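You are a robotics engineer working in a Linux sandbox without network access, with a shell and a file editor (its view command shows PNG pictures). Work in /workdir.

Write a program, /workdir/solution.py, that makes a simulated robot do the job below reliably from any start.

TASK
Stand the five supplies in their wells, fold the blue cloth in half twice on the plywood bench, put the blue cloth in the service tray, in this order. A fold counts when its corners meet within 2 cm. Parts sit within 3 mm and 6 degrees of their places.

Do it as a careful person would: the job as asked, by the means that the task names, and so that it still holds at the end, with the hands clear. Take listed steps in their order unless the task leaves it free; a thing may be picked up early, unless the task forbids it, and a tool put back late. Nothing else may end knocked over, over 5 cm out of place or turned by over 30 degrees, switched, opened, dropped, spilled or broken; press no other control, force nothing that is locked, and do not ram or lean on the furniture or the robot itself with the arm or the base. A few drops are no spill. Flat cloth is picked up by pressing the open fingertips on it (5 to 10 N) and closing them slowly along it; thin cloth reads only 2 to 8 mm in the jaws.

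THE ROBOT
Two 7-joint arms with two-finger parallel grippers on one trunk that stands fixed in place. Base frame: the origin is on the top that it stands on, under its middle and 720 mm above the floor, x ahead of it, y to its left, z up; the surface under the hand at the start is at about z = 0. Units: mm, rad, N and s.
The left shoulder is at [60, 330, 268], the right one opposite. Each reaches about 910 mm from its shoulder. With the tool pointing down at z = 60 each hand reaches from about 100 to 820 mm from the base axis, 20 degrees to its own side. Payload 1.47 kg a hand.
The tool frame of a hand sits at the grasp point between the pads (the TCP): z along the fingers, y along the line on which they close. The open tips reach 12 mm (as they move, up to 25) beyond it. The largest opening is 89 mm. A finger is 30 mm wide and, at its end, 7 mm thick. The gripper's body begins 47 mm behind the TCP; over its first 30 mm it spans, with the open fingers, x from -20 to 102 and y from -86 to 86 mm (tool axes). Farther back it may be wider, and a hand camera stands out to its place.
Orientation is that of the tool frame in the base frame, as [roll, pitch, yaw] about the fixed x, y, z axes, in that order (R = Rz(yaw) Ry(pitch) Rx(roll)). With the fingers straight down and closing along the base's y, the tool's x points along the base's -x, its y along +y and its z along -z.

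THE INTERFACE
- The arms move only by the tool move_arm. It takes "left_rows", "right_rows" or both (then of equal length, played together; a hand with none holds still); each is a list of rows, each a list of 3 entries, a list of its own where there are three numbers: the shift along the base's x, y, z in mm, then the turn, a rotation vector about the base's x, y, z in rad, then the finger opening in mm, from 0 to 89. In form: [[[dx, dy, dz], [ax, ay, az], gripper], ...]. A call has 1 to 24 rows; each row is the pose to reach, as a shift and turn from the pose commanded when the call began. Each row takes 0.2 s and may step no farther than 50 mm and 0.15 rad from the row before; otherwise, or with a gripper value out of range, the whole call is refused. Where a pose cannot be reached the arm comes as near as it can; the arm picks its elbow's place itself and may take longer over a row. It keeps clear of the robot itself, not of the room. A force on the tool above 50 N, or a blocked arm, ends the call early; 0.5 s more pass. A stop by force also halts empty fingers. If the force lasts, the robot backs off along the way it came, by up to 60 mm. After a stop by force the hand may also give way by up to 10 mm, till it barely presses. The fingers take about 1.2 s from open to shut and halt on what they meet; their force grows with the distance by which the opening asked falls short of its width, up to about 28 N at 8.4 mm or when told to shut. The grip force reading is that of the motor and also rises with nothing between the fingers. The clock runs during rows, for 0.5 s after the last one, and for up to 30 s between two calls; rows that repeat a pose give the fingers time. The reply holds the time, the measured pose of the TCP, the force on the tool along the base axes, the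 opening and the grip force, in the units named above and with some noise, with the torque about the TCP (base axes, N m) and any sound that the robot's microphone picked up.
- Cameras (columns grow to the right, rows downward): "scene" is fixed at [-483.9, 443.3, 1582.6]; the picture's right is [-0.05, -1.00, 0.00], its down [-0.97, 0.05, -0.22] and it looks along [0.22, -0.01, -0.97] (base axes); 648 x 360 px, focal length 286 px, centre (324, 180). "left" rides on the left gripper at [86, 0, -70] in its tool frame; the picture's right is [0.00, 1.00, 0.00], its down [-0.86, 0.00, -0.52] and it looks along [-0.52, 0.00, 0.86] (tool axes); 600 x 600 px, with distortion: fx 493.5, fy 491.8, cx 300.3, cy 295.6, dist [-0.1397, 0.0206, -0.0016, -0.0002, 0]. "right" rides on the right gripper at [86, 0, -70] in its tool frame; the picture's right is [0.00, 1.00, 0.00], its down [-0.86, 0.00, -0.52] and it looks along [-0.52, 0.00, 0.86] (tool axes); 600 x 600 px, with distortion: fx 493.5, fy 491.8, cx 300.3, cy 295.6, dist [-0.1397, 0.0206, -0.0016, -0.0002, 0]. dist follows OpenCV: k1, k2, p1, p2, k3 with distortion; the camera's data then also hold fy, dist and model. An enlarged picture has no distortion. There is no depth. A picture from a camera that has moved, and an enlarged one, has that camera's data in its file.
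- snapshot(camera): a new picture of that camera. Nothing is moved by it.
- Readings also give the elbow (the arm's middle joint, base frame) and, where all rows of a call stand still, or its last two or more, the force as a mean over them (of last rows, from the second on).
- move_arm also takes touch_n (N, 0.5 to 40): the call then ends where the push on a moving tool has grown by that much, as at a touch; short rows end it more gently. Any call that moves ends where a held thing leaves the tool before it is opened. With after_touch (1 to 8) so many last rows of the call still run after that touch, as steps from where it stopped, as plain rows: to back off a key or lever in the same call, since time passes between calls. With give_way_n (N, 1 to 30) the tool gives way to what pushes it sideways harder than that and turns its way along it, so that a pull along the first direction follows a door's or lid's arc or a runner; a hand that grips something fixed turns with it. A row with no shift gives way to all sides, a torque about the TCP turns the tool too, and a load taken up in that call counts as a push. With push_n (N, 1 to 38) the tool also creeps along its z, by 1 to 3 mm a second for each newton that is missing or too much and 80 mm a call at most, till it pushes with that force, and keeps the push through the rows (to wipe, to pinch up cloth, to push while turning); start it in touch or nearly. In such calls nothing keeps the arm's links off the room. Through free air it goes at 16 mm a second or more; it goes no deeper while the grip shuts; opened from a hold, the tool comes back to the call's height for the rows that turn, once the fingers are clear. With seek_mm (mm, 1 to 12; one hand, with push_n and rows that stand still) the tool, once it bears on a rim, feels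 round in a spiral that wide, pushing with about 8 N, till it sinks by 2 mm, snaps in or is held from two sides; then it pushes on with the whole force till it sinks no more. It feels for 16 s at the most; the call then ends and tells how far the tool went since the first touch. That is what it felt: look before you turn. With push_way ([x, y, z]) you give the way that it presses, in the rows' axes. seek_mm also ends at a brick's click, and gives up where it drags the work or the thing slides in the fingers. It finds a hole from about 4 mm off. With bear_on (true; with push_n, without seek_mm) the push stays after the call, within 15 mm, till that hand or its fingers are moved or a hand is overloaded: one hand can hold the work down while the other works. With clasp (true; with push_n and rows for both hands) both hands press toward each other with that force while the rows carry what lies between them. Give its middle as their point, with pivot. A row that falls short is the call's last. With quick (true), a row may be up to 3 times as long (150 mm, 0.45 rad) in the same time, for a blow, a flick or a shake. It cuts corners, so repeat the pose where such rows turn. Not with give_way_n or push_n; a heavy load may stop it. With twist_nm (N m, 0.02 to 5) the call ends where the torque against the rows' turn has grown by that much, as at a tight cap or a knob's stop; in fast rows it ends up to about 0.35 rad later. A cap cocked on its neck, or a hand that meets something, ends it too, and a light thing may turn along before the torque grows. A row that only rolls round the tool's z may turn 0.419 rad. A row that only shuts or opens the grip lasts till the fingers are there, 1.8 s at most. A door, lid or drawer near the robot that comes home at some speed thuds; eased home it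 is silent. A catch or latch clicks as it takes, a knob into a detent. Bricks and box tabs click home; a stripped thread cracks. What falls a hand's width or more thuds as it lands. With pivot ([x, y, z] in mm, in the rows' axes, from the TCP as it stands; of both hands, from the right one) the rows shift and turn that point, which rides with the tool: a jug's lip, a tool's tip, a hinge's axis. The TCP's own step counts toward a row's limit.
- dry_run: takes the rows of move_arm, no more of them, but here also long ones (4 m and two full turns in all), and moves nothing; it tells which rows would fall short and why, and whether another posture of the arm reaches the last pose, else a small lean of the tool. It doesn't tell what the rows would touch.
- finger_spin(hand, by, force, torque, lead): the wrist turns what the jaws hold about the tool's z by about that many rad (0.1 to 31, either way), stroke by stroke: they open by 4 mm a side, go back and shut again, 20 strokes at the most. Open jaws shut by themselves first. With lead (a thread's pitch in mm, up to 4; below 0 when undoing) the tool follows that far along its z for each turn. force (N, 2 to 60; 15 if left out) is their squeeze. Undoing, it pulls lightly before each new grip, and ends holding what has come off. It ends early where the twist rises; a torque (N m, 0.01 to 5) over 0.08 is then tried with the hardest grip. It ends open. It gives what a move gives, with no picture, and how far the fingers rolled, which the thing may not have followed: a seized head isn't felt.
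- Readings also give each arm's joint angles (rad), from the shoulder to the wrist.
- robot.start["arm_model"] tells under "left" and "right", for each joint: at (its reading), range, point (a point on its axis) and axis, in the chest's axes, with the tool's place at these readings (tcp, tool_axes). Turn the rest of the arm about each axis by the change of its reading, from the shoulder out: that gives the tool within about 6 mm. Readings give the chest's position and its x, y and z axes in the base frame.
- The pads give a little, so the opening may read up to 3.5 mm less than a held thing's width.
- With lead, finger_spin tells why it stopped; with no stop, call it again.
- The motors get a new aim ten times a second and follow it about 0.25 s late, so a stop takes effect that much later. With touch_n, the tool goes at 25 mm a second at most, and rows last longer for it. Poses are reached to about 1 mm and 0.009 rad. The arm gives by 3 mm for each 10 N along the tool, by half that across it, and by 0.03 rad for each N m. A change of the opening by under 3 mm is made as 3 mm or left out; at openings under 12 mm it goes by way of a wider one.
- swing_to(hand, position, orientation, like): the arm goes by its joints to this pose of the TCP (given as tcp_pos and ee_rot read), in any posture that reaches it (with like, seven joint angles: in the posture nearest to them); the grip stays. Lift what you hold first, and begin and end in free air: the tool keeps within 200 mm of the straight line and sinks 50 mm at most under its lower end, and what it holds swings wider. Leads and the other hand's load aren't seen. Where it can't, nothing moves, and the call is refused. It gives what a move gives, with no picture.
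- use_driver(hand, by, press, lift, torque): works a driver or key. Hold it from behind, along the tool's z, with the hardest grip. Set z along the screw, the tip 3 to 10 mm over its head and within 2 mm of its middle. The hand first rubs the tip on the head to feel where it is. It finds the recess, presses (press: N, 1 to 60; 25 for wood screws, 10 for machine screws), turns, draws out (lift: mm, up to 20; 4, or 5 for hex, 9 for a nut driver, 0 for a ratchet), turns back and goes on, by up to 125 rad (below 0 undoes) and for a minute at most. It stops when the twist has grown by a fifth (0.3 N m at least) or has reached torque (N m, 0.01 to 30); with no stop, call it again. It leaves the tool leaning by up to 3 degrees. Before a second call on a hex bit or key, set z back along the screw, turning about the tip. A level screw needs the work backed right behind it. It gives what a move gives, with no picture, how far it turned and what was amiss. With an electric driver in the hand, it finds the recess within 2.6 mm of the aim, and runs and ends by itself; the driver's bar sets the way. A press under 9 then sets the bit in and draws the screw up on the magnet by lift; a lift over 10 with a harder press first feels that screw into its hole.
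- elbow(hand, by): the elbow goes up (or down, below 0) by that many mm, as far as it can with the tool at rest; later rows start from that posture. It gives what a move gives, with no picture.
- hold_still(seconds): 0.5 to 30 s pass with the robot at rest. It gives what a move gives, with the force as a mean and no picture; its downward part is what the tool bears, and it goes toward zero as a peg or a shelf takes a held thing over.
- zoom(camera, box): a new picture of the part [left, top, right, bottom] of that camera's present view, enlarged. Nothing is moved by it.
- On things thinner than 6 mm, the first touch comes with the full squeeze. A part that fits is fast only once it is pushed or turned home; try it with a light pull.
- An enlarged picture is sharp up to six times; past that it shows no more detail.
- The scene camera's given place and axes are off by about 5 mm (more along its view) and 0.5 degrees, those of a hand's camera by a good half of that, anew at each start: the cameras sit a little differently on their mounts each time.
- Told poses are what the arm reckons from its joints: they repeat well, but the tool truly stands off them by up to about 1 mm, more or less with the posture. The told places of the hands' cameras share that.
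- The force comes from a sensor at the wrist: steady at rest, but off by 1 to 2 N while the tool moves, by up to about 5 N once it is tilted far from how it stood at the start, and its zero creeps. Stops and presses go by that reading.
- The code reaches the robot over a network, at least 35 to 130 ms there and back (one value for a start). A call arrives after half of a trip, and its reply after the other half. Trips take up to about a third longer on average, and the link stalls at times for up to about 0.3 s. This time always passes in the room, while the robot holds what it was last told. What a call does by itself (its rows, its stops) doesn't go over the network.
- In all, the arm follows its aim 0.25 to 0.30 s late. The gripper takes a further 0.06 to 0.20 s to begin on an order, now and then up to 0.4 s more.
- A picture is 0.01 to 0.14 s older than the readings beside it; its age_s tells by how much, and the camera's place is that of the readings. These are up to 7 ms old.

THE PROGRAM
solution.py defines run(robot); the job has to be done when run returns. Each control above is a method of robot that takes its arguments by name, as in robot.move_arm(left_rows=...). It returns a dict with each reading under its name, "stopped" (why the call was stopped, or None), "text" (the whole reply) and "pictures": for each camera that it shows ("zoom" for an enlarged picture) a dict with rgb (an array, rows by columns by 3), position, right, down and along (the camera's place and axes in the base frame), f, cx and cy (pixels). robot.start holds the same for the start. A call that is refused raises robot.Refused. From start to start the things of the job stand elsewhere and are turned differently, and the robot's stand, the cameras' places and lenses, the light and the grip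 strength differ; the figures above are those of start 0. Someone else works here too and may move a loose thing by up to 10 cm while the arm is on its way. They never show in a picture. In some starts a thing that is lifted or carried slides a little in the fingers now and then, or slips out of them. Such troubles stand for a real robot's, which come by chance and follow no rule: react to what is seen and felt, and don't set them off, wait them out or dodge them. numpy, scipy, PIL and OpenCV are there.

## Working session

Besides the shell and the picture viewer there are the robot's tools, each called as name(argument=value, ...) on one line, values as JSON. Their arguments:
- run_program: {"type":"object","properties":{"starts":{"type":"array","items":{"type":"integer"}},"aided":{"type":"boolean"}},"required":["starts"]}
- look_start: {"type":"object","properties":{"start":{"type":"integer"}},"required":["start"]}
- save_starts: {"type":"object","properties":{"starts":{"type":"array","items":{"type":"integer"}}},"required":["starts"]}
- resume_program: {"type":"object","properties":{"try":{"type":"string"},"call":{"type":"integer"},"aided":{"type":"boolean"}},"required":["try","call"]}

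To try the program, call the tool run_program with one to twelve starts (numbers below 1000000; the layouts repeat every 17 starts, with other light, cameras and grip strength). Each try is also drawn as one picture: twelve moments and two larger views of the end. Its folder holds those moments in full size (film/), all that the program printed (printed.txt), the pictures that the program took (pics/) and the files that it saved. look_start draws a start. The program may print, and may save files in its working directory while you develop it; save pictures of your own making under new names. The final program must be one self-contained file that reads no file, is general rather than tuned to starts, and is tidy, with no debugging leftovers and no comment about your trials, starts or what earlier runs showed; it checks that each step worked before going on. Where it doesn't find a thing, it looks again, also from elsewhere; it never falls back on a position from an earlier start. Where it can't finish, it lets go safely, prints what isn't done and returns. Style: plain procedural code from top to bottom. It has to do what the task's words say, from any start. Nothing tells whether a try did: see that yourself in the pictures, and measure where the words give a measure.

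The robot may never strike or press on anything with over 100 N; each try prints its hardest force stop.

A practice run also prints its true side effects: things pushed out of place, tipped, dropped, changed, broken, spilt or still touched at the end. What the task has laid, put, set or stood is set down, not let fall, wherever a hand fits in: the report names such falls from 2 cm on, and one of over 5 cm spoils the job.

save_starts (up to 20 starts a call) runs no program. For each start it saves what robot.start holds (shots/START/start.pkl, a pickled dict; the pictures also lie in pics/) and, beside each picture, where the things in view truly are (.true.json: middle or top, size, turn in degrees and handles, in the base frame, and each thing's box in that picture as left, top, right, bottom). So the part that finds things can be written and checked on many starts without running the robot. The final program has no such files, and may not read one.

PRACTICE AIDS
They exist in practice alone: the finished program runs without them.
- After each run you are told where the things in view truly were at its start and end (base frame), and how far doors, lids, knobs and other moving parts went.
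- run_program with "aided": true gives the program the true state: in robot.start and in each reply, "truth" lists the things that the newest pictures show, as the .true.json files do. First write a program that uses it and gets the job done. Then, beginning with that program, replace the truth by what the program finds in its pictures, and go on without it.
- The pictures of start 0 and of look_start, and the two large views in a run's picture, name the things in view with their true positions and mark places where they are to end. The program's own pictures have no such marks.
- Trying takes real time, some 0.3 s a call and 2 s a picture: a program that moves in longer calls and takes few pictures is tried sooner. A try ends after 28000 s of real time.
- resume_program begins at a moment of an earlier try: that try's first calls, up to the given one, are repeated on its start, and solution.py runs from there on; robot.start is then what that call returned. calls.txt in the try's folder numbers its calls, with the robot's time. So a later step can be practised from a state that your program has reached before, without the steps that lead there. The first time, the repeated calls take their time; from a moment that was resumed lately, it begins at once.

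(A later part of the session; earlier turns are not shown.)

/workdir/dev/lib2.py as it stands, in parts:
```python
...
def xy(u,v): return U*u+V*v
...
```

View /workdir/runs/009_start15/film.png

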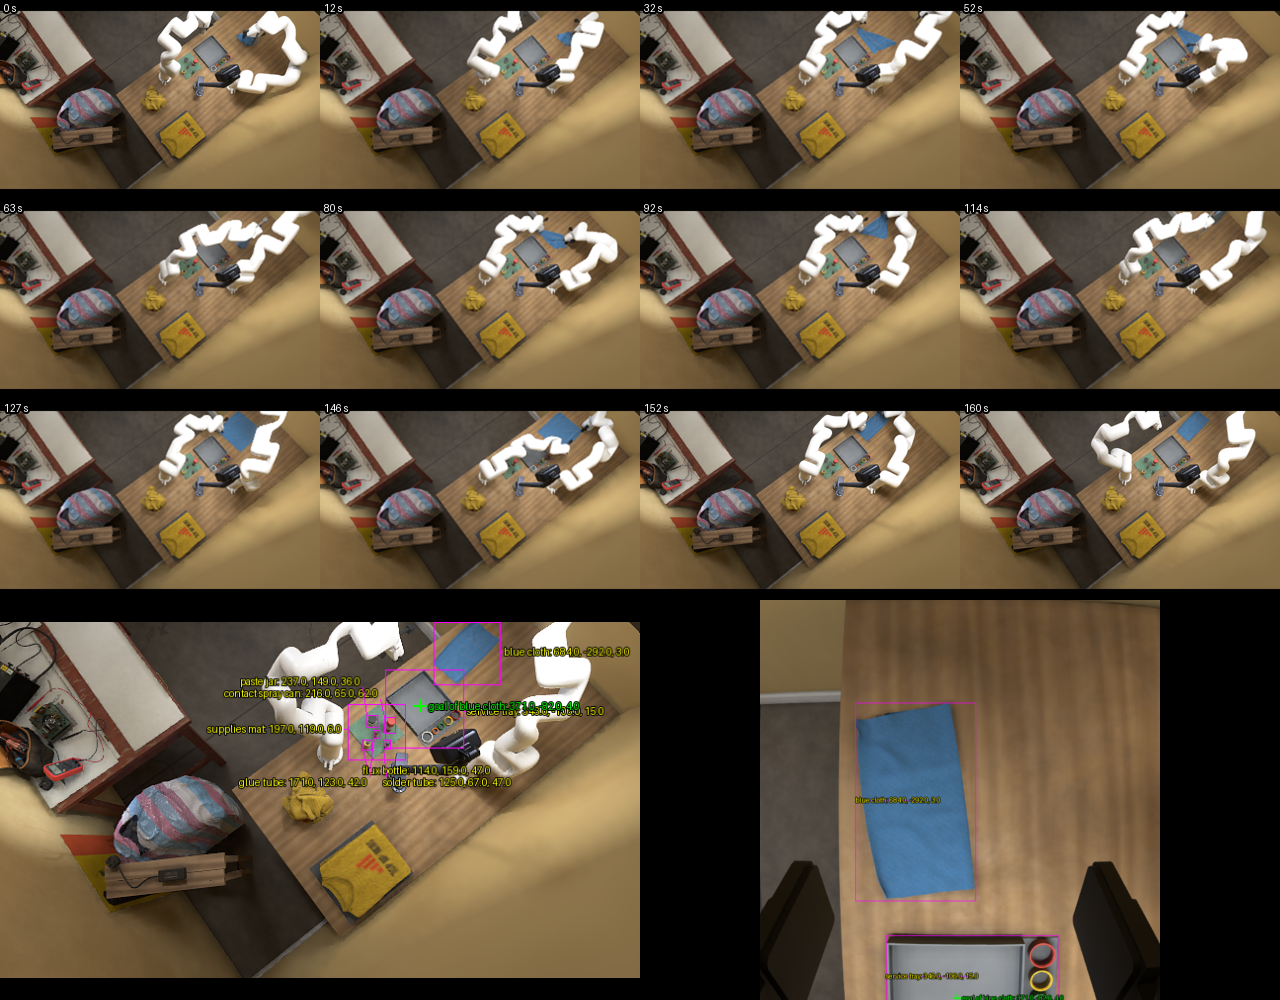

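```bash
cd /workdir && mkdir -p dev/old && cp dev/lib1.py dev/lib2.py dev/exp.py dev/old/ && cat > dev/a_base.py <<'EOF'
import numpy as np, cv2, pickle, json
from scipy.spatial.transform import Rotation as Rot
from scipy.optimize import least_squares
S={}
LOG=open('log.txt','a',buffering=1)
np.set_printoptions(precision=1,suppress=True,linewidth=200)
def note(*a): print(*a,file=LOG)
D=np.radians
HANDS=('left','right')
FLIP=np.diag([-1.,1,-1])
def unit(v):
    v=np.asarray(v,float); return v/max(np.linalg.norm(v),1e-9)
def size(v): return float(np.linalg.norm(v))
def heading(v): return np.arctan2(v[1],v[0])
def way(a): return np.array([np.cos(a),np.sin(a)])
def across(v): return np.array([-v[1],v[0]])
def shoulder(h): return (S['frame'].T@[60,330 if h=='left' else -330,0])[:2]
def matrix(p):
    return Rot.from_rotvec([p[4],-p[3],0]).as_matrix()@Rot.from_euler('z',p[5]).as_matrix()@FLIP
def from_matrix(pos,R):
    z=R[:,2]; lean=unit(z[:2])*np.arccos(np.clip(-z[2],-1,1))
    T=Rot.from_rotvec([lean[1],-lean[0],0]).as_matrix().T@R@FLIP
    return np.array([*pos,*lean,np.arctan2(T[1,0],T[0,0])])
def pose(h):
    r=S['r']; W=S['frame']
    p=from_matrix(W.T@r[h+'_tcp_pos'],W.T@Rot.from_euler('xyz',r[h+'_ee_rot']).as_matrix())
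    q=r[h+'_joint angles']
    want=heading(p[:2]-shoulder(h))+np.pi+(q[6]+q[4]*np.cos(q[5]))*(1 if h=='left' else -1)
    p[5]=want+(p[5]-want+np.pi)%(2*np.pi)-np.pi
    return np.array([*p,S['grip'][h]])
def P(h,xy,z,yaw,lean=(0,0),grip=None):
    base=heading(np.asarray(xy)[:2]-shoulder(h))
    return np.array([xy[0],xy[1],z,lean[0],lean[1],base+(yaw-base)%(2*np.pi),S['grip'][h] if grip is None else grip])
def log(r,hs,tag=''):
    for h in hs:
        p=pose(h)
        note(f"{r['time']:6.1f} {tag} {h[0]} {p[:3]} l{np.degrees(p[3:5]).round()} y{np.degrees(p[5]):.0f} F{S['frame'].T@r[h+'_wrist_force']} w{r[h+'_gripper_width']} q{np.round(r[h+'_joint angles'],1).tolist()}")
    std=('time:','left_','right_','chest','left joints','right joints','stops so far')
    for l in r['text'].split('\n'):
        if not l.startswith(std): note('    >>',l)
def rows_from(h,ps):
    p0=pose(h); R0=matrix(p0); W=S['frame']
    return [[(W@(p[:3]-p0[:3])).tolist(),(W@Rot.from_matrix(matrix(p)@R0.T).as_rotvec()).tolist(),float(np.clip(p[6],0,89))] for p in ps]
def move(paths,step=45.,turn=0.135,**kw):
    route={h:[pose(h)]+[np.array(p,float) for p in ps] for h,ps in paths.items()}
    rows={h:[] for h in paths}
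    for i in range(len(next(iter(paths.values())))):
        legs={h:w[i+1]-w[i] for h,w in route.items()}
        n=int(np.ceil(max(max(1,size(d[:3])/step,(size(d[3:5])+abs(d[5]))/turn) for d in legs.values())))
        for h,d in legs.items(): rows[h]+=[route[h][i]+d*k/n for k in range(1,n+1)]
    total=len(next(iter(rows.values()))); k=0
    while k<total:
        args={h+'_rows':rows_from(h,rows[h][k:k+24]) for h in paths}
        m=min([i for v in args.values() for i,r in enumerate(v) if size(r[1])>2.4]+[24,total-k])
        r=S['r']=S['robot'].move_arm(**{a:v[:m] for a,v in args.items()},**kw); k+=m
        for h in paths: S['grip'][h]=rows[h][k-1][6]
        log(r,paths)
        if r['stopped'] or 'short by' in r['text']: return False
    return True
def fast(paths): return move(paths,step=120,turn=0.38,quick=True)
def shifted(p,by=(0,0),dz=0,grip=None):
    p=p.copy(); p[:2]+=by; p[2]+=dz
    if grip is not None: p[6]=grip
    return p
def natural(h,p):
    s=1 if h=='right' else -1
    rel=p[:3]-247*matrix(p)[:,2]-[*shoulder(h),268]
    hd=heading(rel); r=size(rel[:2])-60; far=np.clip(np.hypot(r,rel[2]),120,640)
    q2=np.pi/2-np.arctan2(rel[2],r)-np.arccos(np.clip((298**2+far**2-351**2)/(2*298*far),-1,1))-0.18
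    q4=np.arccos(np.clip((298**2+351**2-far**2)/(2*298*351),-1,1))-0.4
    return [s*(hd+heading(S['frame'][:2,0])),q2,0,q4,0,max(0.3,q4-q2-p[3:5]@way(hd)),s*(np.pi-(p[5]-hd))]
def swing(h,p):
    W=S['frame']
    try:
        r=S['r']=S['robot'].swing_to(hand=h,position=(W@p[:3]).tolist(),orientation=Rot.from_matrix(W@matrix(p)).as_euler('xyz').tolist(),like=[float(x) for x in natural(h,p)])
    except S['robot'].Refused as e:
        note('swing refused',e); return False
    log(r,[h],'swing'); note('   like',np.round(natural(h,p),1))
    return not r['stopped']
def in_frame(pic):
    pic=dict(pic)
    for k in ('position','right','down','along'): pic[k]=S['frame'].T@np.array(pic[k],float)
    return pic
def snap(c):
    r=S['robot'].snapshot(camera=c); S['truth']=r.get('truth')
    return in_frame(r['pictures'][c])
def truth(name):
    for t in S['truth'] or []:
        if t['name']==name and 'centre' in t: return t
def true_corners(tag=''):
    t=truth('blue cloth')
    if not t: return None
    C=np.array(t['own_corners'])@S['frame']
    note('   cloth',tag,C.round().tolist(),t['lies_open'],t['top_z']); return C
def begin(robot):
    S.update(robot=robot,r=robot.start,truth=robot.start.get('truth'),frame=Rot.from_euler('z',D(-45)).as_matrix(),
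      grip={h:(89. if robot.start[h+'_gripper_width']>85 else 0. if robot.start[h+'_gripper_width']<10 else robot.start[h+'_gripper_width']) for h in HANDS})
CAM_AT=np.array([86,0,-70.]); CAM_TILT=D(31.15)
def eye(h,cam,target,yaw,grip=None):
    a=unit(np.array(target,float)-cam); d=np.array([*way(yaw),0]); d=unit(d-a*(d@a)); r=np.cross(d,a)
    c,s=np.cos(CAM_TILT),np.sin(CAM_TILT)
    R=np.array([r,d,a]).T@np.array([[0,1,0],[-c,0,-s],[-s,0,c]])
    p=from_matrix(np.array(cam,float)-R@CAM_AT,R)
    return P(h,p[:2],p[2],p[5],p[3:5],grip)
def project(pic,pts):
    d=np.asarray(pts,float)-pic['position']; z=d@pic['along']
    z=np.where(z>1,z,np.nan); x=d@pic['right']/z; y=d@pic['down']/z
    k1,k2,p1,p2,k3=pic.get('dist',np.zeros(5)); r2=x*x+y*y
    s=np.where(r2<1.3,1+r2*(k1+r2*(k2+r2*k3)),np.nan)
    return np.stack([pic['cx']+pic['f']*(x*s+2*p1*x*y+p2*(r2+2*x*x)),pic['cy']+pic.get('fy',pic['f'])*(y*s+p1*(r2+2*y*y)+2*p2*x*y)],-1)
def wrist_dist(h,p):
    z=matrix(p)[:,2]; d=p[:3]-247*z-np.array([*shoulder(h),268])
    return size(d-76*unit(d-z*(d@z)))
def tip_pose(h,xy,height,yaw,along=None,least=0,grip=None,far=625):
    "fingertips over xy with their lowest edge at height; least lean that reaches"
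    along=unit(np.asarray(xy)-shoulder(h)) if along is None else unit(along)
    for a in D(np.arange(least,80,2.5)):
        w=P(h,np.asarray(xy)-along*(24.5*np.sin(a)-min(10,a*60)*np.cos(a)),height+24.5*np.cos(a)+10*np.sin(a),yaw,along*a,grip)
        if wrist_dist(h,w)<far: break
    return w
EOF
cat > dev/exp.py <<'EOF'
def corner_pose(h,K,d,depth,height,yaw,grip,least=0,along=None):
    if along is None:
        along=across(d)
        if along@(K-shoulder(h))<0: along=-along
    return tip_pose(h,K+d*depth,height,yaw,along,least,grip,632)
def pinch(ws,ds,n=6):
    move({h:[shifted(w,dz=7)] for h,w in ws.items()},step=20)
    ws={h:pose(h) for h in ws}
    gs=[40,40,40,34,28,22,16,10,0,0]
    move({h:[shifted(w,ds[h]*(40-g)/2,0,g) for g in gs] for h,w in ws.items()},push_n=n)
    note('pinched',{h:S['r'][h+'_gripper_width'] for h in ws})
def let_go(ds,brush=32):
    ws={h:pose(h) for h in ds}
    move({h:[shifted(w,-ds[h]*g/2,0,g) for g in (10,20,30,36)]+[shifted(w,-ds[h]*(18+brush*k/3),0,36) for k in (1,2,3)]+[shifted(w,-ds[h]*(18+brush),k,36) for k in (15,60,100)] for h,w in ws.items()})
def both(tag):
    snap('scene'); C=true_corners(tag)
    for h in HANDS: snap(h)
    return C
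def park(): fast({'left':[P('left',(200,380),330,D(180),(D(20),0),40)]})
def look(tag,c=(700,200),z=450):
    park(); fast({'right':[eye('right',np.array([*c,z]),[*c,0],D(180),89)]}); snap('right'); return true_corners(tag)
def fold(yaws,ds,width,E,UL,VT,thick,ids,along={}):
    off=E/np.sqrt(2); L=330-off
    def pair(v,z,lean=0): return {'left':tip_pose('left',(UL+off,v),z,yaws['left'],least=20),'right':tip_pose('right',(UL+width-off,v),z,yaws['right'],least=lean)}
    def go(ps,**kw): return move({h:[p[h] for p in ps] for h in HANDS},**kw)
    go([pair(VT-110,L+45)])
    both('hang')
    go([pair(VT-60,L-3),pair(VT+60,L-85),pair(VT+215,125)],step=40)
    go([pair(VT+165,150),pair(VT+105,115)],step=30)
    C=both('apex')
    K={'left':C[ids[0]][:,:2].mean(0),'right':C[ids[1]][:,:2].mean(0)}
    eu=unit(K['right']-K['left']); ev=across(eu)
    dd={'left':unit(eu+ev),'right':unit(ev-eu)}
    end={h:corner_pose(h,K[h],dd[h],E,thick+3,yaws[h],0,along=along.get(h)) for h in HANDS}
    go([{h:shifted(end[h],ev*40,48) for h in HANDS}],step=25)
    both('near')
    go([{h:shifted(end[h],ev*10,18) for h in HANDS},end],step=15)
    both('down')
    let_go(dd)
def run(robot):
    begin(robot); E=24; UL=555; VT=140
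    C=true_corners('start'); FL,FR,BR,BL=C[:,:2]
    eu=unit(BR-BL); ev=across(eu)
    ds={'left':unit(eu+ev),'right':unit(ev-eu)}; K={'left':BL,'right':BR}
    yaws={'left':heading(ev-eu),'right':heading(-eu-ev)}
    ws={h:corner_pose(h,K[h],ds[h],E-20,0,yaws[h],40) for h in HANDS}
    swing('right',shifted(ws['right'],dz=250)); swing('left',shifted(ws['left'],dz=200))
    fast({h:[shifted(w,dz=60)] for h,w in ws.items()})
    pinch(ws,ds); both('pinched')
    move({h:[shifted(pose(h),ev*60,150)] for h in HANDS})
    fold({'left':D(135),'right':D(225)},ds,330,E,UL,VT,3.6,([0],[1]))
    C=look('fold1')
    note('pairs',size(C[0]-C[3]),size(C[1]-C[2]))
EOF
cat dev/a_base.py dev/exp.py > solution.py && python -c "import solution" && rm -f log.txt
```

```text
(no output)
```

resume_program(try="008_start15", call=56, aided=true)

```text
start 15: the program ran to its end; ended at 167 s after 30 calls; force stops 0; side effects: none; picture: runs/010_start15/film.png
truly, at the start (base frame, mm): contact spray can middle [216.0, 65.0, 62.0], turned -113.0 degrees; flux bottle middle [114.0, 159.0, 47.0], turned 14.0 degrees; solder tube middle [125.0, 67.0, 47.0], turned 105.0 degrees; glue tube middle [171.0, 123.0, 42.0], turned 141.0 degrees; paste jar middle [237.0, 149.0, 36.0], turned 62.0 degrees; blue cloth middle [558.0, -431.0, 22.0], its own corners [[617.0, -528.0, 10.0], [620.0, -424.0, 1.0], [548.0, -343.0, 1.0], [523.0, -533.0, 2.0]], 20% lying open; plywood bench top [134.0, -149.0, 0.0], turned 135.0 degrees; service tray top [371.0, -82.0, 4.0], turned 135.0 degrees; service tray middle [346.0, -106.0, 15.0], turned 135.0 degrees; supplies mat middle [197.0, 119.0, 6.0], turned 135.0 degrees
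truly, at the end (base frame, mm): contact spray can middle [216.0, 65.0, 62.0], turned -113.0 degrees; flux bottle middle [114.0, 159.0, 47.0], turned 14.0 degrees; solder tube middle [125.0, 67.0, 47.0], turned 105.0 degrees; glue tube middle [171.0, 123.0, 42.0], turned 141.0 degrees; paste jar middle [237.0, 149.0, 36.0], turned 62.0 degrees; blue cloth middle [550.0, -300.0, 13.0], its own corners [[466.0, -318.0, 1.0], [624.0, -345.0, 5.0], [514.0, -414.0, 11.0], [488.0, -298.0, 16.0]], 24% lying open; plywood bench top [134.0, -149.0, 0.0], turned 135.0 degrees; service tray top [371.0, -82.0, 4.0], turned 135.0 degrees; supplies mat middle [197.0, 119.0, 6.0], turned 135.0 degrees; service tray middle [346.0, -106.0, 15.0], turned 135.0 degrees
```

```bash
cd /workdir && cut -c1-220 runs/010_start15/log.txt; ls runs/010_start15/pics | grep png | tr '\n' ' '
```

```text
   cloth start [[520.0, 342.0, 3.0], [837.0, 368.0, 8.0], [892.0, 50.0, 1.0], [560.0, 17.0, 4.0]] 0.99 10.0
 133.8 swing r [888.8  52.3 275. ] l[-0. -0.] y231 F[-0.3  0.7 -0.2] w88.9 q[-0.4, 0.8, -0.0, 0.8, 0.0, 1.6, -0.5]
   like [-0.4  0.8  0.   2.4  0.   1.6 -0.5]
 136.6 swing l [561.7  20.4 227. ] l[ 19. -16.] y141 F[-0.2  1.1 -0.1] w39.9 q[1.0, 1.1, 0.1, 0.6, 0.0, 1.1, -0.4]
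   like [ 1.1  0.9  0.   2.4  0.   1.1 -0.4]
 137.9  l [561.6  20.9  86. ] l[ 19. -16.] y141 F[-0.2  0.8  0.2] w39.9 q[1.0, 1.1, 0.2, 0.9, 0.1, 0.7, -0.5]
 137.9  r [888.6  53.4  85. ] l[ 0. -0.] y231 F[0.4 0.5 0.8] w39.9 q[-0.4, 0.8, -0.0, 1.3, 0.0, 1.1, -0.5]
 139.2  l [561.2  21.2  33.1] l[ 19. -16.] y141 F[-0.5  1.2 -0.3] w39.9 q[1.0, 1.2, 0.2, 0.9, 0.0, 0.7, -0.5]
 139.2  r [888.2  52.4  31. ] l[ 0. -0.] y231 F[-0.4  0.8  0.5] w39.9 q[-0.4, 0.9, -0.0, 1.3, 0.0, 0.9, -0.5]
 141.8  l [578.3  33.4  30.5] l[ 20. -16.] y141 F[-1.2  0.1  6. ] w2.3 q[1.0, 1.3, 0.2, 0.7, 0.0, 0.7, -0.5]
 141.8  r [874.8  64.8  25.9] l[0. 0.] y231 F[ 0.7 -0.1  5.5] w0.0 q[-0.4, 0.9, -0.0, 1.4, 0.0, 0.9, -0.5]
pinched {'left': 2.3, 'right': 0.0}
   cloth pinched [[521.0, 342.0, 3.0], [837.0, 368.0, 8.0], [876.0, 64.0, 1.0], [578.0, 33.0, 3.0]] 0.97 14.0
 144.3  l [571.6  93.5 173.7] l[ 19. -16.] y141 F[-0.1  1.1 -0.3] w2.3 q[0.9, 1.0, 0.2, 0.9, 0.1, 0.9, -0.5]
 144.3  r [866.5 125.  171.7] l[-0.  0.] y231 F[0.1 0.2 0.1] w0.0 q[-0.3, 0.8, -0.0, 1.1, 0.0, 1.3, -0.4]
 146.9  l [563.   33.8 384.3] l[ 40. -13.] y135 F[-0.5  1.8 -0.5] w2.3 q[1.0, 0.7, 0.1, 1.0, -0.1, 0.7, -0.4]
 146.9  r [873.6  31.3 382.8] l[9. 3.] y225 F[-0.1  0.4 -0.1] w0.0 q[-0.4, 0.5, -0.1, 1.0, 0.0, 1.5, -0.4]
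   cloth hang [[566.0, -21.0, 62.0], [651.0, 144.0, 7.0], [627.0, -8.0, 59.0], [573.0, 35.0, 359.0]] 0.2 368.0
 150.7  l [573.3 353.8 151.6] l[20.  2.] y135 F[-0.5  0.8 -0.4] w2.3 q[0.6, 0.9, 0.1, 1.0, -0.1, 0.9, -0.8]
 150.7  r [866.5 352.4 152.6] l[22. 20.] y225 F[ 0.1  0.4 -0.2] w0.0 q[-0.0, 1.0, -0.0, 1.0, 0.0, 0.6, -0.0]
 153.1  l [572.4 246.9 141.3] l[20. -1.] y135 F[-0.6  0.8 -0.1] w2.3 q[0.8, 0.9, 0.1, 1.1, -0.1, 0.8, -0.7]
 153.1  r [870.1 248.8 140.6] l[10.  7.] y225 F[0.1 0.4 0. ] w0.0 q[-0.1, 0.9, -0.0, 1.0, 0.0, 1.0, -0.2]
   cloth apex [[551.0, 101.0, 11.0], [641.0, 206.0, 8.0], [625.0, 85.0, 20.0], [573.0, 255.0, 115.0]] 0.26 126.0
 157.1  l [522.4 152.2  81.1] l[15.  1.] y135 F[-0.4  0.6 -0.4] w2.3 q[0.9, 0.9, 0.0, 1.3, -0.1, 0.8, -0.5]
 157.1  r [586.1 230.9  79.5] l[ 0. -0.] y225 F[-0.3  0.8 -0.1] w0.0 q[-0.4, 0.5, 0.6, 2.0, -0.4, 0.8, 0.4]
   cloth near [[553.0, 100.0, 7.0], [641.0, 206.0, 8.0], [626.0, 84.0, 20.0], [520.0, 160.0, 55.0]] 0.25 67.0
 158.9  l [552.3 125.2  34. ] l[15.  1.] y135 F[-0.4  1.  -0.2] w2.3 q[1.0, 1.1, 0.0, 1.0, -0.1, 0.8, -0.5]
 158.9  r [617.3 204.4  30.5] l[-0.  0.] y225 F[-0.1  0.6  0. ] w0.0 q[-0.5, 0.5, 0.5, 2.0, -0.4, 0.7, 0.4]
   cloth down [[554.0, 94.0, 2.0], [646.0, 207.0, 8.0], [641.0, 83.0, 16.0], [549.0, 134.0, 7.0]] 0.24 54.0
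 162.5  l [556.1  74.7 132.2] l[15.  1.] y135 F[-0.6  0.5 -0.4] w35.7 q[1.1, 1.1, 0.0, 0.6, -0.1, 1.1, -0.5]
 162.5  r [667.4 207.9 130. ] l[-0.  0.] y225 F[-0.2  0.8  0.1] w36.1 q[-0.5, 0.5, 0.6, 1.8, -0.3, 1.0, 0.2]
 165.4  l [200.7 379.6 330.9] l[20.  0.] y180 F[-0.5  0.8 -0.1] w38.8 q[0.8, -0.5, -0.2, 2.3, -0.0, 1.0, -0.2]
 167.0  r [662.6 199.3 346.8] l[31. -0.] y180 F[-0.1  0.6  0.1] w88.9 q[-0.4, -0.0, 0.5, 1.9, -0.5, 1.0, 1.1]
   cloth fold1 [[554.0, 105.0, 1.0], [685.0, 197.0, 5.0], [656.0, 71.0, 11.0], [556.0, 134.0, 16.0]] 0.24 51.0
pairs 33.3016516106934 129.98846102635417
077_right.png 084_scene.png 085_left.png 086_right.png 089_scene.png 090_left.png 091_right.png 094_scene.png 095_left.png 096_right.png 098_scene.png 099_left.png 100_right.png 102_scene.png 103_left.png 104_right.png 108_right.png 
```

```bash
cd /workdir && cat dev/mont.py; p=runs/010_start15/pics; python dev/mont.py 4 400 $p/085_left.png $p/086_right.png $p/090_left.png $p/095_left.png $p/099_left.png $p/103_left.png $p/096_right.png $p/108_right.png
```

```text
import sys,glob
from PIL import Image,ImageDraw
def mont(files,out='/tmp/m.png',cols=3,sz=600):
    n=len(files); rows=(n+cols-1)//cols
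    W=Image.new('RGB',(sz*min(cols,n),sz*rows))
    for i,f in enumerate(files):
        im=Image.open(f).convert('RGB'); s=sz/max(im.size); im=im.resize((int(im.width*s),int(im.height*s)),Image.LANCZOS)
        ImageDraw.Draw(im).text((3,3),'/'.join(f.split('/')[-3:]).replace('pics/','')[:40],fill=(255,255,0))
        W.paste(im,((i%cols)*sz,(i//cols)*sz))
    W.save(out)
if __name__=='__main__':
    mont(sys.argv[3:],cols=int(sys.argv[1]),sz=int(sys.argv[2]))
```

View /tmp/m.png

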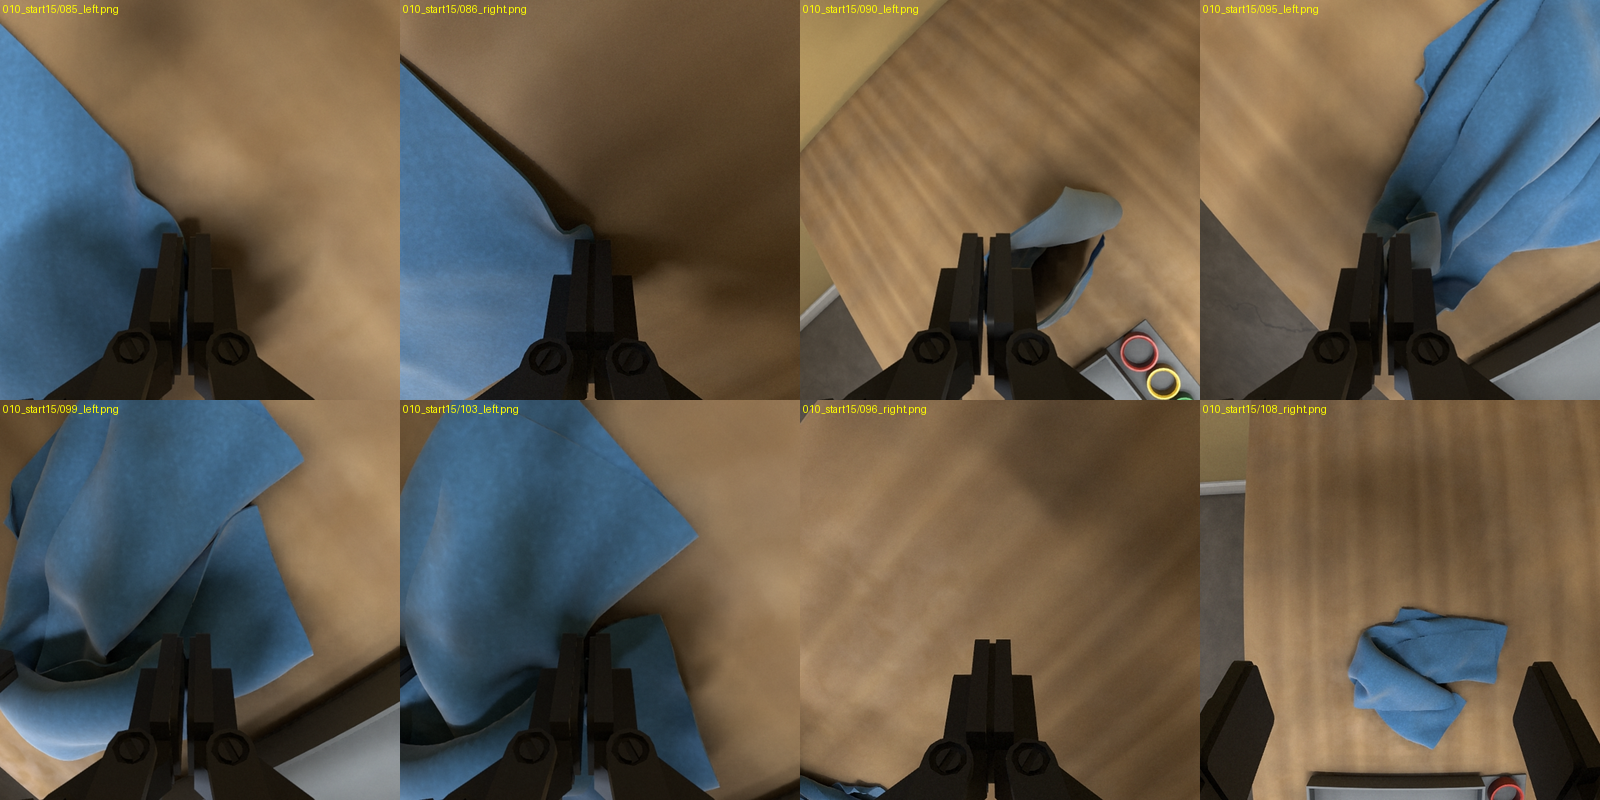

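```bash
cd /workdir && sed -i 's|q4=np.arccos(np.clip((298\*\*2+351\*\*2-far\*\*2)/(2\*298\*351),-1,1))-0.4|q4=np.pi+0.39-np.arccos(np.clip((298**2+351**2-far**2)/(2*298*351),-1,1))|' dev/a_base.py && cat > dev/exp.py <<'EOF'
def corner_pose(h,K,d,depth,height,grip,least=0):
    along=across(d)
    if along@(K-shoulder(h))<0: along=-along
    return tip_pose(h,K+d*depth,height,heading(-along),along,least,grip,632)
def let_go(ds,brush=32):
    ws={h:pose(h) for h in ds}
    move({h:[shifted(w,-ds[h]*g/2,0,g) for g in (10,20,30,36)]+[shifted(w,-ds[h]*(18+brush*k/3),0,36) for k in (1,2,3)]+[shifted(w,-ds[h]*(18+brush),k,36) for k in (15,60)] for h,w in ws.items()})
def zoom(h): S['robot'].zoom(camera=h,box=[150,220,450,520])
def cycle(ids,E,w0,shift,n):
    snap('scene'); C=true_corners('before'); mid=C[:,:2].mean(0)
    K={h:C[i,:2] for h,i in zip(HANDS,ids)}; ds={h:unit(mid-K[h]) for h in HANDS}
    ws={h:corner_pose(h,K[h],ds[h],E-w0/2,0,w0) for h in HANDS}
    fast({h:[shifted(w,dz=50)] for h,w in ws.items()})
    move({h:[shifted(w,dz=7-max(0,w0-40)*0.2)] for h,w in ws.items()},step=20)
    ws={h:pose(h) for h in ws}
    gs=[w0]*3+list(np.arange(w0-6,8,-6))+[0,0]
    move({h:[shifted(w,ds[h]*(w0-g)/2*shift,0,g) for g in gs] for h,w in ws.items()},push_n=n)
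    def rel(tag):
        C=np.array(truth('blue cloth')['own_corners'])@S['frame']
        for h,i in zip(HANDS,ids):
            p=pose(h); tip=p[:3]+24.5*matrix(p)[:,2]
            note('RES',(E,w0,shift,n),h,i,tag,'w',S['r'][h+'_gripper_width'],'corner-tip (in,side,z)',np.array([(C[i]-tip)[:2]@ds[h],(C[i]-tip)[:2]@across(ds[h]),(C[i]-tip)[2]]),'corner-K',np.array([(C[i,:2]-K[h])@ds[h],(C[i,:2]-K[h])@across(ds[h]),C[i,2]]))
    for h in HANDS: zoom(h)
    snap('scene'); rel('closed')
    ws={h:pose(h) for h in ws}; inw=unit(ds['left']+ds['right'])
    move({h:[shifted(w,inw*40,70)] for h,w in ws.items()},step=30)
    snap('scene'); rel('lifted')
    move({h:[corner_pose(h,K[h],ds[h],E,5,0)] for h in HANDS},step=25)
    let_go(ds,E+5)
    snap('scene'); rel('freed')
def run(robot):
    begin(robot)
    swing('right',P('right',(850,200),200,D(225),grip=40)); swing('left',P('left',(540,200),200,D(180),(D(20),0),40))
    cycle((3,2),30,40,0,6)
    cycle((3,2),36,46,0,6)
    cycle((3,2),36,46,0.6,6)
    cycle((3,2),44,54,0.6,6)
    cycle((0,1),30,40,0,6)
    cycle((0,1),38,48,0.5,9)
EOF
cat dev/a_base.py dev/exp.py > solution.py && python -c "import solution" && rm -f log.txt
```

```text
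(no output)
```

resume_program(try="008_start15", call=56, aided=true)

```text
start 15: the program ran to its end; ended at 233 s after 74 calls; force stops 0; side effects: none; picture: runs/011_start15/film.png
truly, at the start (base frame, mm): contact spray can middle [216.0, 65.0, 62.0], turned -113.0 degrees; flux bottle middle [114.0, 159.0, 47.0], turned 14.0 degrees; solder tube middle [125.0, 67.0, 47.0], turned 105.0 degrees; glue tube middle [171.0, 123.0, 42.0], turned 141.0 degrees; paste jar middle [237.0, 149.0, 36.0], turned 62.0 degrees; blue cloth middle [558.0, -431.0, 22.0], its own corners [[617.0, -528.0, 10.0], [620.0, -424.0, 1.0], [548.0, -343.0, 1.0], [523.0, -533.0, 2.0]], 20% lying open; plywood bench top [134.0, -149.0, 0.0], turned 135.0 degrees; service tray top [371.0, -82.0, 4.0], turned 135.0 degrees; service tray middle [346.0, -106.0, 15.0], turned 135.0 degrees; supplies mat middle [197.0, 119.0, 6.0], turned 135.0 degrees
truly, at the end (base frame, mm): contact spray can middle [216.0, 65.0, 62.0], turned -113.0 degrees; flux bottle middle [114.0, 159.0, 47.0], turned 14.0 degrees; solder tube middle [125.0, 67.0, 47.0], turned 105.0 degrees; glue tube middle [171.0, 123.0, 42.0], turned 141.0 degrees; paste jar middle [237.0, 149.0, 36.0], turned 62.0 degrees; blue cloth middle [550.0, -385.0, 2.0], its own corners [[524.0, -157.0, 10.0], [748.0, -363.0, 1.0], [579.0, -610.0, 1.0], [344.0, -410.0, 7.0]], 96% lying open; plywood bench top [134.0, -149.0, 0.0], turned 135.0 degrees; service tray top [359.0, -63.0, 4.0], turned 140.0 degrees; service tray middle [337.0, -89.0, 15.0], turned 140.0 degrees; supplies mat middle [197.0, 119.0, 6.0], turned 135.0 degrees
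```

```bash
cd /workdir && grep -E "RES|>>|cloth" runs/011_start15/log.txt | cut -c1-200; python dev/mont.py 6 300 runs/011_start15/pics/*zoom*.png; ls runs/011_start15/pics | head -8
```

```text
   cloth before [[520.0, 342.0, 3.0], [837.0, 368.0, 8.0], [892.0, 50.0, 1.0], [560.0, 17.0, 4.0]] 0.99 10.0
RES (30, 40, 0, 6) left 3 closed w 2.3 corner-tip (in,side,z) [-0.6  7.5 -1.4] corner-K [13.  -9.5  6. ]
RES (30, 40, 0, 6) right 2 closed w 3.0 corner-tip (in,side,z) [-0.8  0.2 -0.8] corner-K [10.  -0.4  1. ]
RES (30, 40, 0, 6) left 3 lifted w 2.3 corner-tip (in,side,z) [ 0.6  6.9 -0.3] corner-K [37.5 21.  66. ]
RES (30, 40, 0, 6) right 2 lifted w 2.3 corner-tip (in,side,z) [ 0.4  1.7 -1.9] corner-K [ 38.9 -25.5  64. ]
RES (30, 40, 0, 6) left 3 freed w 35.7 corner-tip (in,side,z) [  9.9  -1.3 -71. ] corner-K [-12.3 -11.7   1. ]
RES (30, 40, 0, 6) right 2 freed w 35.7 corner-tip (in,side,z) [ 19.5  17.9 -64.9] corner-K [-3.8 16.7  3. ]
   cloth before [[514.0, 322.0, 3.0], [830.0, 346.0, 8.0], [885.0, 35.0, 3.0], [561.0, 0.0, 1.0]] 0.99 10.0
RES (36, 46, 0, 6) left 3 closed w 3.4 corner-tip (in,side,z) [-1.5  8.9 -8. ] corner-K [ 16.8 -10.2   1. ]
RES (36, 46, 0, 6) right 2 closed w 4.2 corner-tip (in,side,z) [-0.7  4.9  4.2] corner-K [15.7  3.9  6. ]
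RES (36, 46, 0, 6) left 3 lifted w 3.0 corner-tip (in,side,z) [-0.3  8.9 -6.8] corner-K [40.1 22.1 60. ]
RES (36, 46, 0, 6) right 2 lifted w 3.0 corner-tip (in,side,z) [0.2 4.9 3.7] corner-K [ 42.2 -23.1  70. ]
RES (36, 46, 0, 6) left 3 freed w 36.1 corner-tip (in,side,z) [  2.8   3.3 -69.6] corner-K [-19.7  -4.6   1. ]
RES (36, 46, 0, 6) right 2 freed w 35.7 corner-tip (in,side,z) [ 19.1  29.9 -64.2] corner-K [-4.9 30.   1. ]
   cloth before [[500.0, 295.0, 3.0], [816.0, 321.0, 8.0], [870.0, 8.0, 1.0], [553.0, -18.0, 1.0]] 0.98 11.0
RES (36, 46, 0.6, 6) left 3 closed w 2.7 corner-tip (in,side,z) [-0.8  8.8 -8.2] corner-K [27.3 -7.5  1. ]
RES (36, 46, 0.6, 6) right 2 closed w 2.3 corner-tip (in,side,z) [0.1 1.6 0.3] corner-K [26.2 -0.3  2. ]
RES (36, 46, 0.6, 6) left 3 lifted w 2.7 corner-tip (in,side,z) [-0.9  8.9 -8.4] corner-K [54.2 22.4 63. ]
RES (36, 46, 0.6, 6) right 2 lifted w 2.3 corner-tip (in,side,z) [-0.1  1.6  0.3] corner-K [ 55.1 -26.2  68. ]
RES (36, 46, 0.6, 6) left 3 freed w 35.7 corner-tip (in,side,z) [  3.5   3.6 -64.2] corner-K [-19.6  -3.6   5. ]
RES (36, 46, 0.6, 6) right 2 freed w 35.7 corner-tip (in,side,z) [ 21.1  20.1 -62.7] corner-K [-1.4 20.3  1. ]
   cloth before [[488.0, 276.0, 3.0], [803.0, 304.0, 8.0], [859.0, -9.0, 1.0], [544.0, -36.0, 5.0]] 0.98 11.0
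RES (44, 54, 0.6, 6) left 3 closed w 3.4 corner-tip (in,side,z) [-0.8  5.3 -6.9] corner-K [33.  -9.5  2. ]
RES (44, 54, 0.6, 6) right 2 closed w 2.7 corner-tip (in,side,z) [-0.6 -0.2  7.6] corner-K [32.1 -1.2  9. ]
RES (44, 54, 0.6, 6) left 3 lifted w 3.4 corner-tip (in,side,z) [-0.5  5.4 -5.7] corner-K [61.3 21.1 65. ]
RES (44, 54, 0.6, 6) right 2 lifted w 2.7 corner-tip (in,side,z) [-0.4 -0.4  7.8] corner-K [ 61.7 -29.2  76. ]
RES (44, 54, 0.6, 6) left 3 freed w 36.5 corner-tip (in,side,z) [ -3.9   6.7 -67.7] corner-K [-27.4  -1.4   2. ]
RES (44, 54, 0.6, 6) right 2 freed w 35.3 corner-tip (in,side,z) [ 24.8  35.8 -63.4] corner-K [ 0.7 36.2  1. ]
   cloth before [[467.0, 242.0, 3.0], [783.0, 271.0, 8.0], [837.0, -37.0, 1.0], [528.0, -59.0, 2.0]] 0.97 17.0
RES (30, 40, 0, 6) left 0 closed w 2.3 corner-tip (in,side,z) [-0.1  0.2  1.7] corner-K [14.6  2.8  4. ]
RES (30, 40, 0, 6) right 1 closed w 3.0 corner-tip (in,side,z) [-0.4  4.3  5.4] corner-K [ 8.1 -0.   7. ]
RES (30, 40, 0, 6) left 0 lifted w 1.5 corner-tip (in,side,z) [-0.4  0.1  2. ] corner-K [ 38.2 -28.   67. ]
RES (30, 40, 0, 6) right 1 lifted w 3.0 corner-tip (in,side,z) [-1.2  3.4  5.1] corner-K [36.  29.7 73. ]
RES (30, 40, 0, 6) left 0 freed w 35.7 corner-tip (in,side,z) [ 29.    8.7 -61.8] corner-K [5.3 8.3 3. ]
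RES (30, 40, 0, 6) right 1 freed w 35.7 corner-tip (in,side,z) [ 23.8   4.6 -64.1] corner-K [0.6 5.  1. ]
   cloth before [[476.0, 245.0, 3.0], [786.0, 267.0, 1.0], [837.0, -33.0, 1.0], [527.0, -54.0, 7.0]] 0.97 14.0
RES (38, 48, 0.5, 9) left 0 closed w 4.9 corner-tip (in,side,z) [-1.8  8.8  7.2] corner-K [28.8 12.4  9. ]
RES (38, 48, 0.5, 9) right 1 closed w 3.0 corner-tip (in,side,z) [ 0.4  0.4 10.6] corner-K [24.  -1.6 12. ]
RES (38, 48, 0.5, 9) left 0 lifted w 3.4 corner-tip (in,side,z) [-1.   8.7  7.4] corner-K [ 53. -19.  69.]
RES (38, 48, 0.5, 9) right 1 lifted w 3.0 corner-tip (in,side,z) [-0.5  0.2 11.5] corner-K [54.1 26.4 75. ]
RES (38, 48, 0.5, 9) left 0 freed w 35.7 corner-tip (in,side,z) [ 18.2  15.  -55.7] corner-K [-4.1 14.7 10. ]
RES (38, 48, 0.5, 9) right 1 freed w 36.1 corner-tip (in,side,z) [ 20.7  -5.9 -66.6] corner-K [-3.4 -3.7  1. ]
077_right.json
077_right.png
081_scene.json
081_scene.png
086_zoom.json
086_zoom.png
087_zoom.json
087_zoom.png
```

View /tmp/m.png

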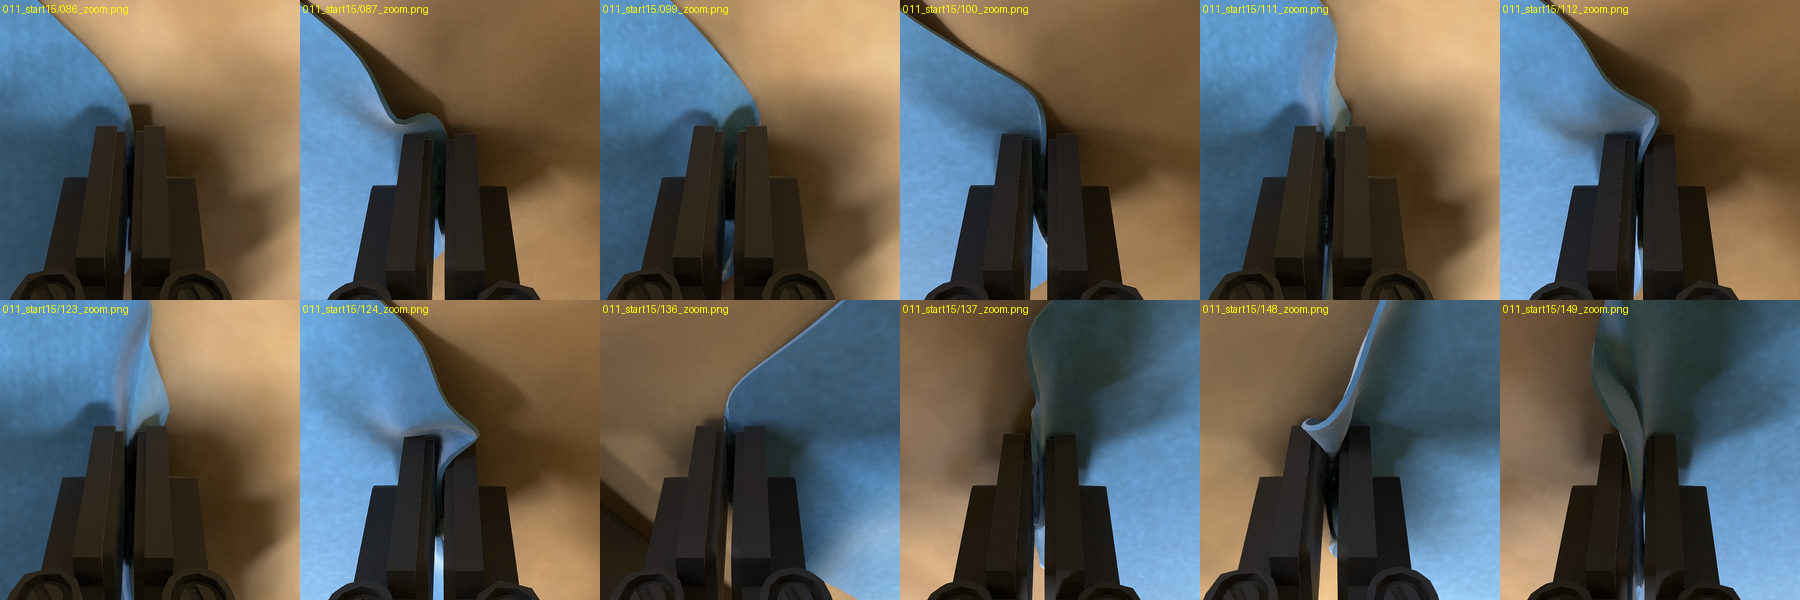

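```bash
cd /workdir && ls runs/011_start15/pics | sed -n 1,12p | tr '\n' ' '; ls runs/011_start15; head -c 600 runs/011_start15/pics/081_scene.json; grep -vE "RES|cloth" runs/011_start15/log.txt | sed -n 3,16p | cut -c1-120
```

```text
077_right.json 077_right.png 081_scene.json 081_scene.png 086_zoom.json 086_zoom.png 087_zoom.json 087_zoom.png 088_scene.json 088_scene.png 090_scene.json 090_scene.png calls.txt
film
film.png
log.txt
pics
printed.txt
solution.py
{"position": [-423.9, 311.9, 1599.6], "right": [0.1405, -0.9901, 0.0], "down": [-0.9778, -0.1388, -0.1569], "along": [0.1553, 0.022, -0.9876], "f": 343.0, "cx": 324.0, "cy": 180.0, "age_s": 0.082} 137.3 swing l [539.9 200.  199.5] l[20. -0.] y180 F[-0.4  1.  -0.2] w39.9 q[0.9, 0.7, -0.0, 1.2, -0.0, 0.9, 0.1]
   like [0.9 0.8 0.  1.1 0.  0.3 0.1]
 139.6  l [565.   26.6  77. ] l[ 20. -16.] y141 F[-0.2  0.9 -0.2] w39.9 q[0.9, 1.1, 0.2, 0.9, -0.1, 0.7, -0.4]
 139.6  r [883.6  56.1  74.1] l[0. 0.] y233 F[-0.1  0.5  0.3] w39.5 q[-0.4, 0.8, 0.0, 1.3, -0.0, 1.0, -0.5]
 140.9  l [565.4  25.3  33.6] l[ 19. -15.] y141 F[-0.5  0.8  0. ] w39.9 q[1.0, 1.2, 0.2, 0.9, -0.1, 0.7, -0.4]
 140.9  r [884.   56.1  31.6] l[-0. -0.] y233 F[-0.1  0.4  0.1] w39.5 q[-0.4, 0.9, 0.0, 1.3, -0.0, 0.9, -0.5]
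 149.9  l [573.5  23.3  29.5] l[ 20. -15.] y141 F[2.4 3.3 6.5] w2.3 q[1.0, 1.3, 0.2, 0.8, -0.1, 0.7, -0.4]
 149.9  r [883.4  57.2  26.3] l[-0.  0.] y233 F[-3.9  0.4  6.7] w3.0 q[-0.4, 0.9, 0.0, 1.3, -0.0, 0.9, -0.5]
 151.3  l [564.1  61.   88.6] l[ 19. -15.] y141 F[ 2.2  1.1 -1.1] w2.3 q[0.9, 1.1, 0.3, 1.0, -0.1, 0.7, -0.5]
 151.3  r [877.6  95.2  90.4] l[-0. -0.] y233 F[-2.8  0.2 -0.8] w2.3 q[-0.4, 0.8, 0.0, 1.2, -0.0, 1.1, -0.5]
 153.4  l [577.1  42.7  33.5] l[ 22. -17.] y141 F[-0.1  0.9  0. ] w2.3 q[0.9, 1.2, 0.3, 0.9, -0.1, 0.6, -0.5]
 153.4  r [869.5  69.   32.4] l[0. 0.] y233 F[0.4 0.5 0.1] w2.3 q[-0.4, 0.8, 0.0, 1.4, -0.0, 0.9, -0.5]
 156.8  l [545.4   0.2  93.7] l[ 22. -17.] y141 F[0.1 1.2 0.1] w35.7 q[1.0, 1.0, 0.3, 1.1, -0.1, 0.6, -0.4]
 156.8  r [911.   37.   92.4] l[-0.  0.] y233 F[0.1 0.2 0. ] w35.7 q[-0.5, 0.9, 0.0, 1.2, -0.0, 1.1, -0.6]
```

```bash
cd /workdir && cat > dev/exp.py <<'EOF'
def corner_pose(h,K,d,depth,height,yaw,grip,least=0,along=None):
    if along is None:
        along=across(d)
        if along@(K-shoulder(h))<0: along=-along
    return tip_pose(h,K+d*depth,height,yaw,along,least,grip,632)
def pinch(ws,ds,n=6):
    move({h:[shifted(w,dz=7)] for h,w in ws.items()},step=20)
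    ws={h:pose(h) for h in ws}; w0=42
    gs=[w0]*3+[36,30,24,18,12,0,0]
    move({h:[shifted(w,ds[h]*(w0-g)/4,0,g) for g in gs] for h,w in ws.items()},push_n=n)
    note('pinched',{h:S['r'][h+'_gripper_width'] for h in ws})
def let_go(ds):
    ws={h:pose(h) for h in ds}
    move({h:[shifted(w,-ds[h]*g/3,0,g) for g in (10,20,30,40)] for h,w in ws.items()})
    both('opened')
    move({h:[shifted(pose(h),dz=k) for k in (15,40,100)] for h in ws})
def both(tag,pics=True):
    snap('scene'); C=true_corners(tag)
    if pics:
        for h in HANDS: snap(h)
    return C
def park(): fast({'left':[P('left',(200,380),330,D(180),(D(20),0),40)]})
def look(tag,c=(700,200),z=450):
    park(); fast({'right':[eye('right',np.array([*c,z]),[*c,0],D(180),89)]}); snap('right'); return true_corners(tag)
def fold(yaws,width,E,UL,VT,thick,ids,along={}):
    off=E/np.sqrt(2); L=330-off
    def pair(v,z,lean=0): return {'left':tip_pose('left',(UL+off,v),z,yaws['left'],least=20),'right':tip_pose('right',(UL+width-off,v),z,yaws['right'],least=lean)}
    def go(ps,**kw): return move({h:[p[h] for p in ps] for h in HANDS},**kw)
    go([pair(VT-110,L+45)])
    both('hang',False)
    go([pair(VT-60,L-3),pair(VT+60,L-85),pair(VT+215,125)],step=40)
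    both('far',False)
    go([pair(VT+165,150),pair(VT+105,115)],step=30)
    C=both('apex')
    K={'left':C[ids[0]][:,:2].mean(0),'right':C[ids[1]][:,:2].mean(0)}
    eu=unit(K['right']-K['left']); ev=across(eu)
    dd={'left':unit(eu+ev),'right':unit(ev-eu)}
    end={h:corner_pose(h,K[h],dd[h],E-5,thick+4,yaws[h],0,along=along.get(h)) for h in HANDS}
    go([{h:shifted(end[h],ev*40,48) for h in HANDS},{h:shifted(end[h],ev*10,18) for h in HANDS},end],step=20)
    both('down')
    let_go(dd)
def run(robot):
    begin(robot); E=32; UL=555; VT=140
    C=true_corners('start'); FL,FR,BR,BL=C[:,:2]
    eu=unit(BR-BL); ev=across(eu)
    ds={'left':unit(eu+ev),'right':unit(ev-eu)}; K={'left':BL,'right':BR}
    yaws={'left':heading(ev-eu),'right':heading(-eu-ev)}
    ws={h:corner_pose(h,K[h],ds[h],E-21,0,yaws[h],42) for h in HANDS}
    swing('right',shifted(ws['right'],dz=250)); swing('left',shifted(ws['left'],dz=200))
    fast({h:[shifted(w,dz=60)] for h,w in ws.items()})
    pinch(ws,ds); both('pinched',False)
    move({h:[shifted(pose(h),ev*60,150)] for h in HANDS})
    fold({'left':D(135),'right':D(225)},330,E-3,UL,VT,3.6,([0],[1]))
    C=look('fold1')
    note('pairs',size(C[0]-C[3]),size(C[1]-C[2]))
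EOF
cat dev/a_base.py dev/exp.py > solution.py && python -c "import solution" && rm -f log.txt
```

```text
(no output)
```

resume_program(try="008_start15", call=56, aided=true)

```text
start 15: the program ran to its end; ended at 163 s after 27 calls; force stops 0; side effects: none; picture: runs/012_start15/film.png
truly, at the start (base frame, mm): contact spray can middle [216.0, 65.0, 62.0], turned -113.0 degrees; flux bottle middle [114.0, 159.0, 47.0], turned 14.0 degrees; solder tube middle [125.0, 67.0, 47.0], turned 105.0 degrees; glue tube middle [171.0, 123.0, 42.0], turned 141.0 degrees; paste jar middle [237.0, 149.0, 36.0], turned 62.0 degrees; blue cloth middle [558.0, -431.0, 22.0], its own corners [[617.0, -528.0, 10.0], [620.0, -424.0, 1.0], [548.0, -343.0, 1.0], [523.0, -533.0, 2.0]], 20% lying open; plywood bench top [134.0, -149.0, 0.0], turned 135.0 degrees; service tray top [371.0, -82.0, 4.0], turned 135.0 degrees; service tray middle [346.0, -106.0, 15.0], turned 135.0 degrees; supplies mat middle [197.0, 119.0, 6.0], turned 135.0 degrees
truly, at the end (base frame, mm): contact spray can middle [216.0, 65.0, 62.0], turned -113.0 degrees; flux bottle middle [114.0, 159.0, 47.0], turned 14.0 degrees; solder tube middle [125.0, 67.0, 47.0], turned 105.0 degrees; glue tube middle [171.0, 123.0, 42.0], turned 141.0 degrees; paste jar middle [237.0, 149.0, 36.0], turned 62.0 degrees; blue cloth middle [672.0, -372.0, 2.0], its own corners [[498.0, -307.0, 1.0], [727.0, -537.0, 5.0], [728.0, -538.0, 8.0], [513.0, -304.0, 3.0]], 51% lying open; plywood bench top [134.0, -149.0, 0.0], turned 135.0 degrees; service tray top [371.0, -82.0, 4.0], turned 135.0 degrees; supplies mat middle [197.0, 119.0, 6.0], turned 135.0 degrees; service tray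 middle [346.0, -106.0, 15.0], turned 135.0 degrees
```

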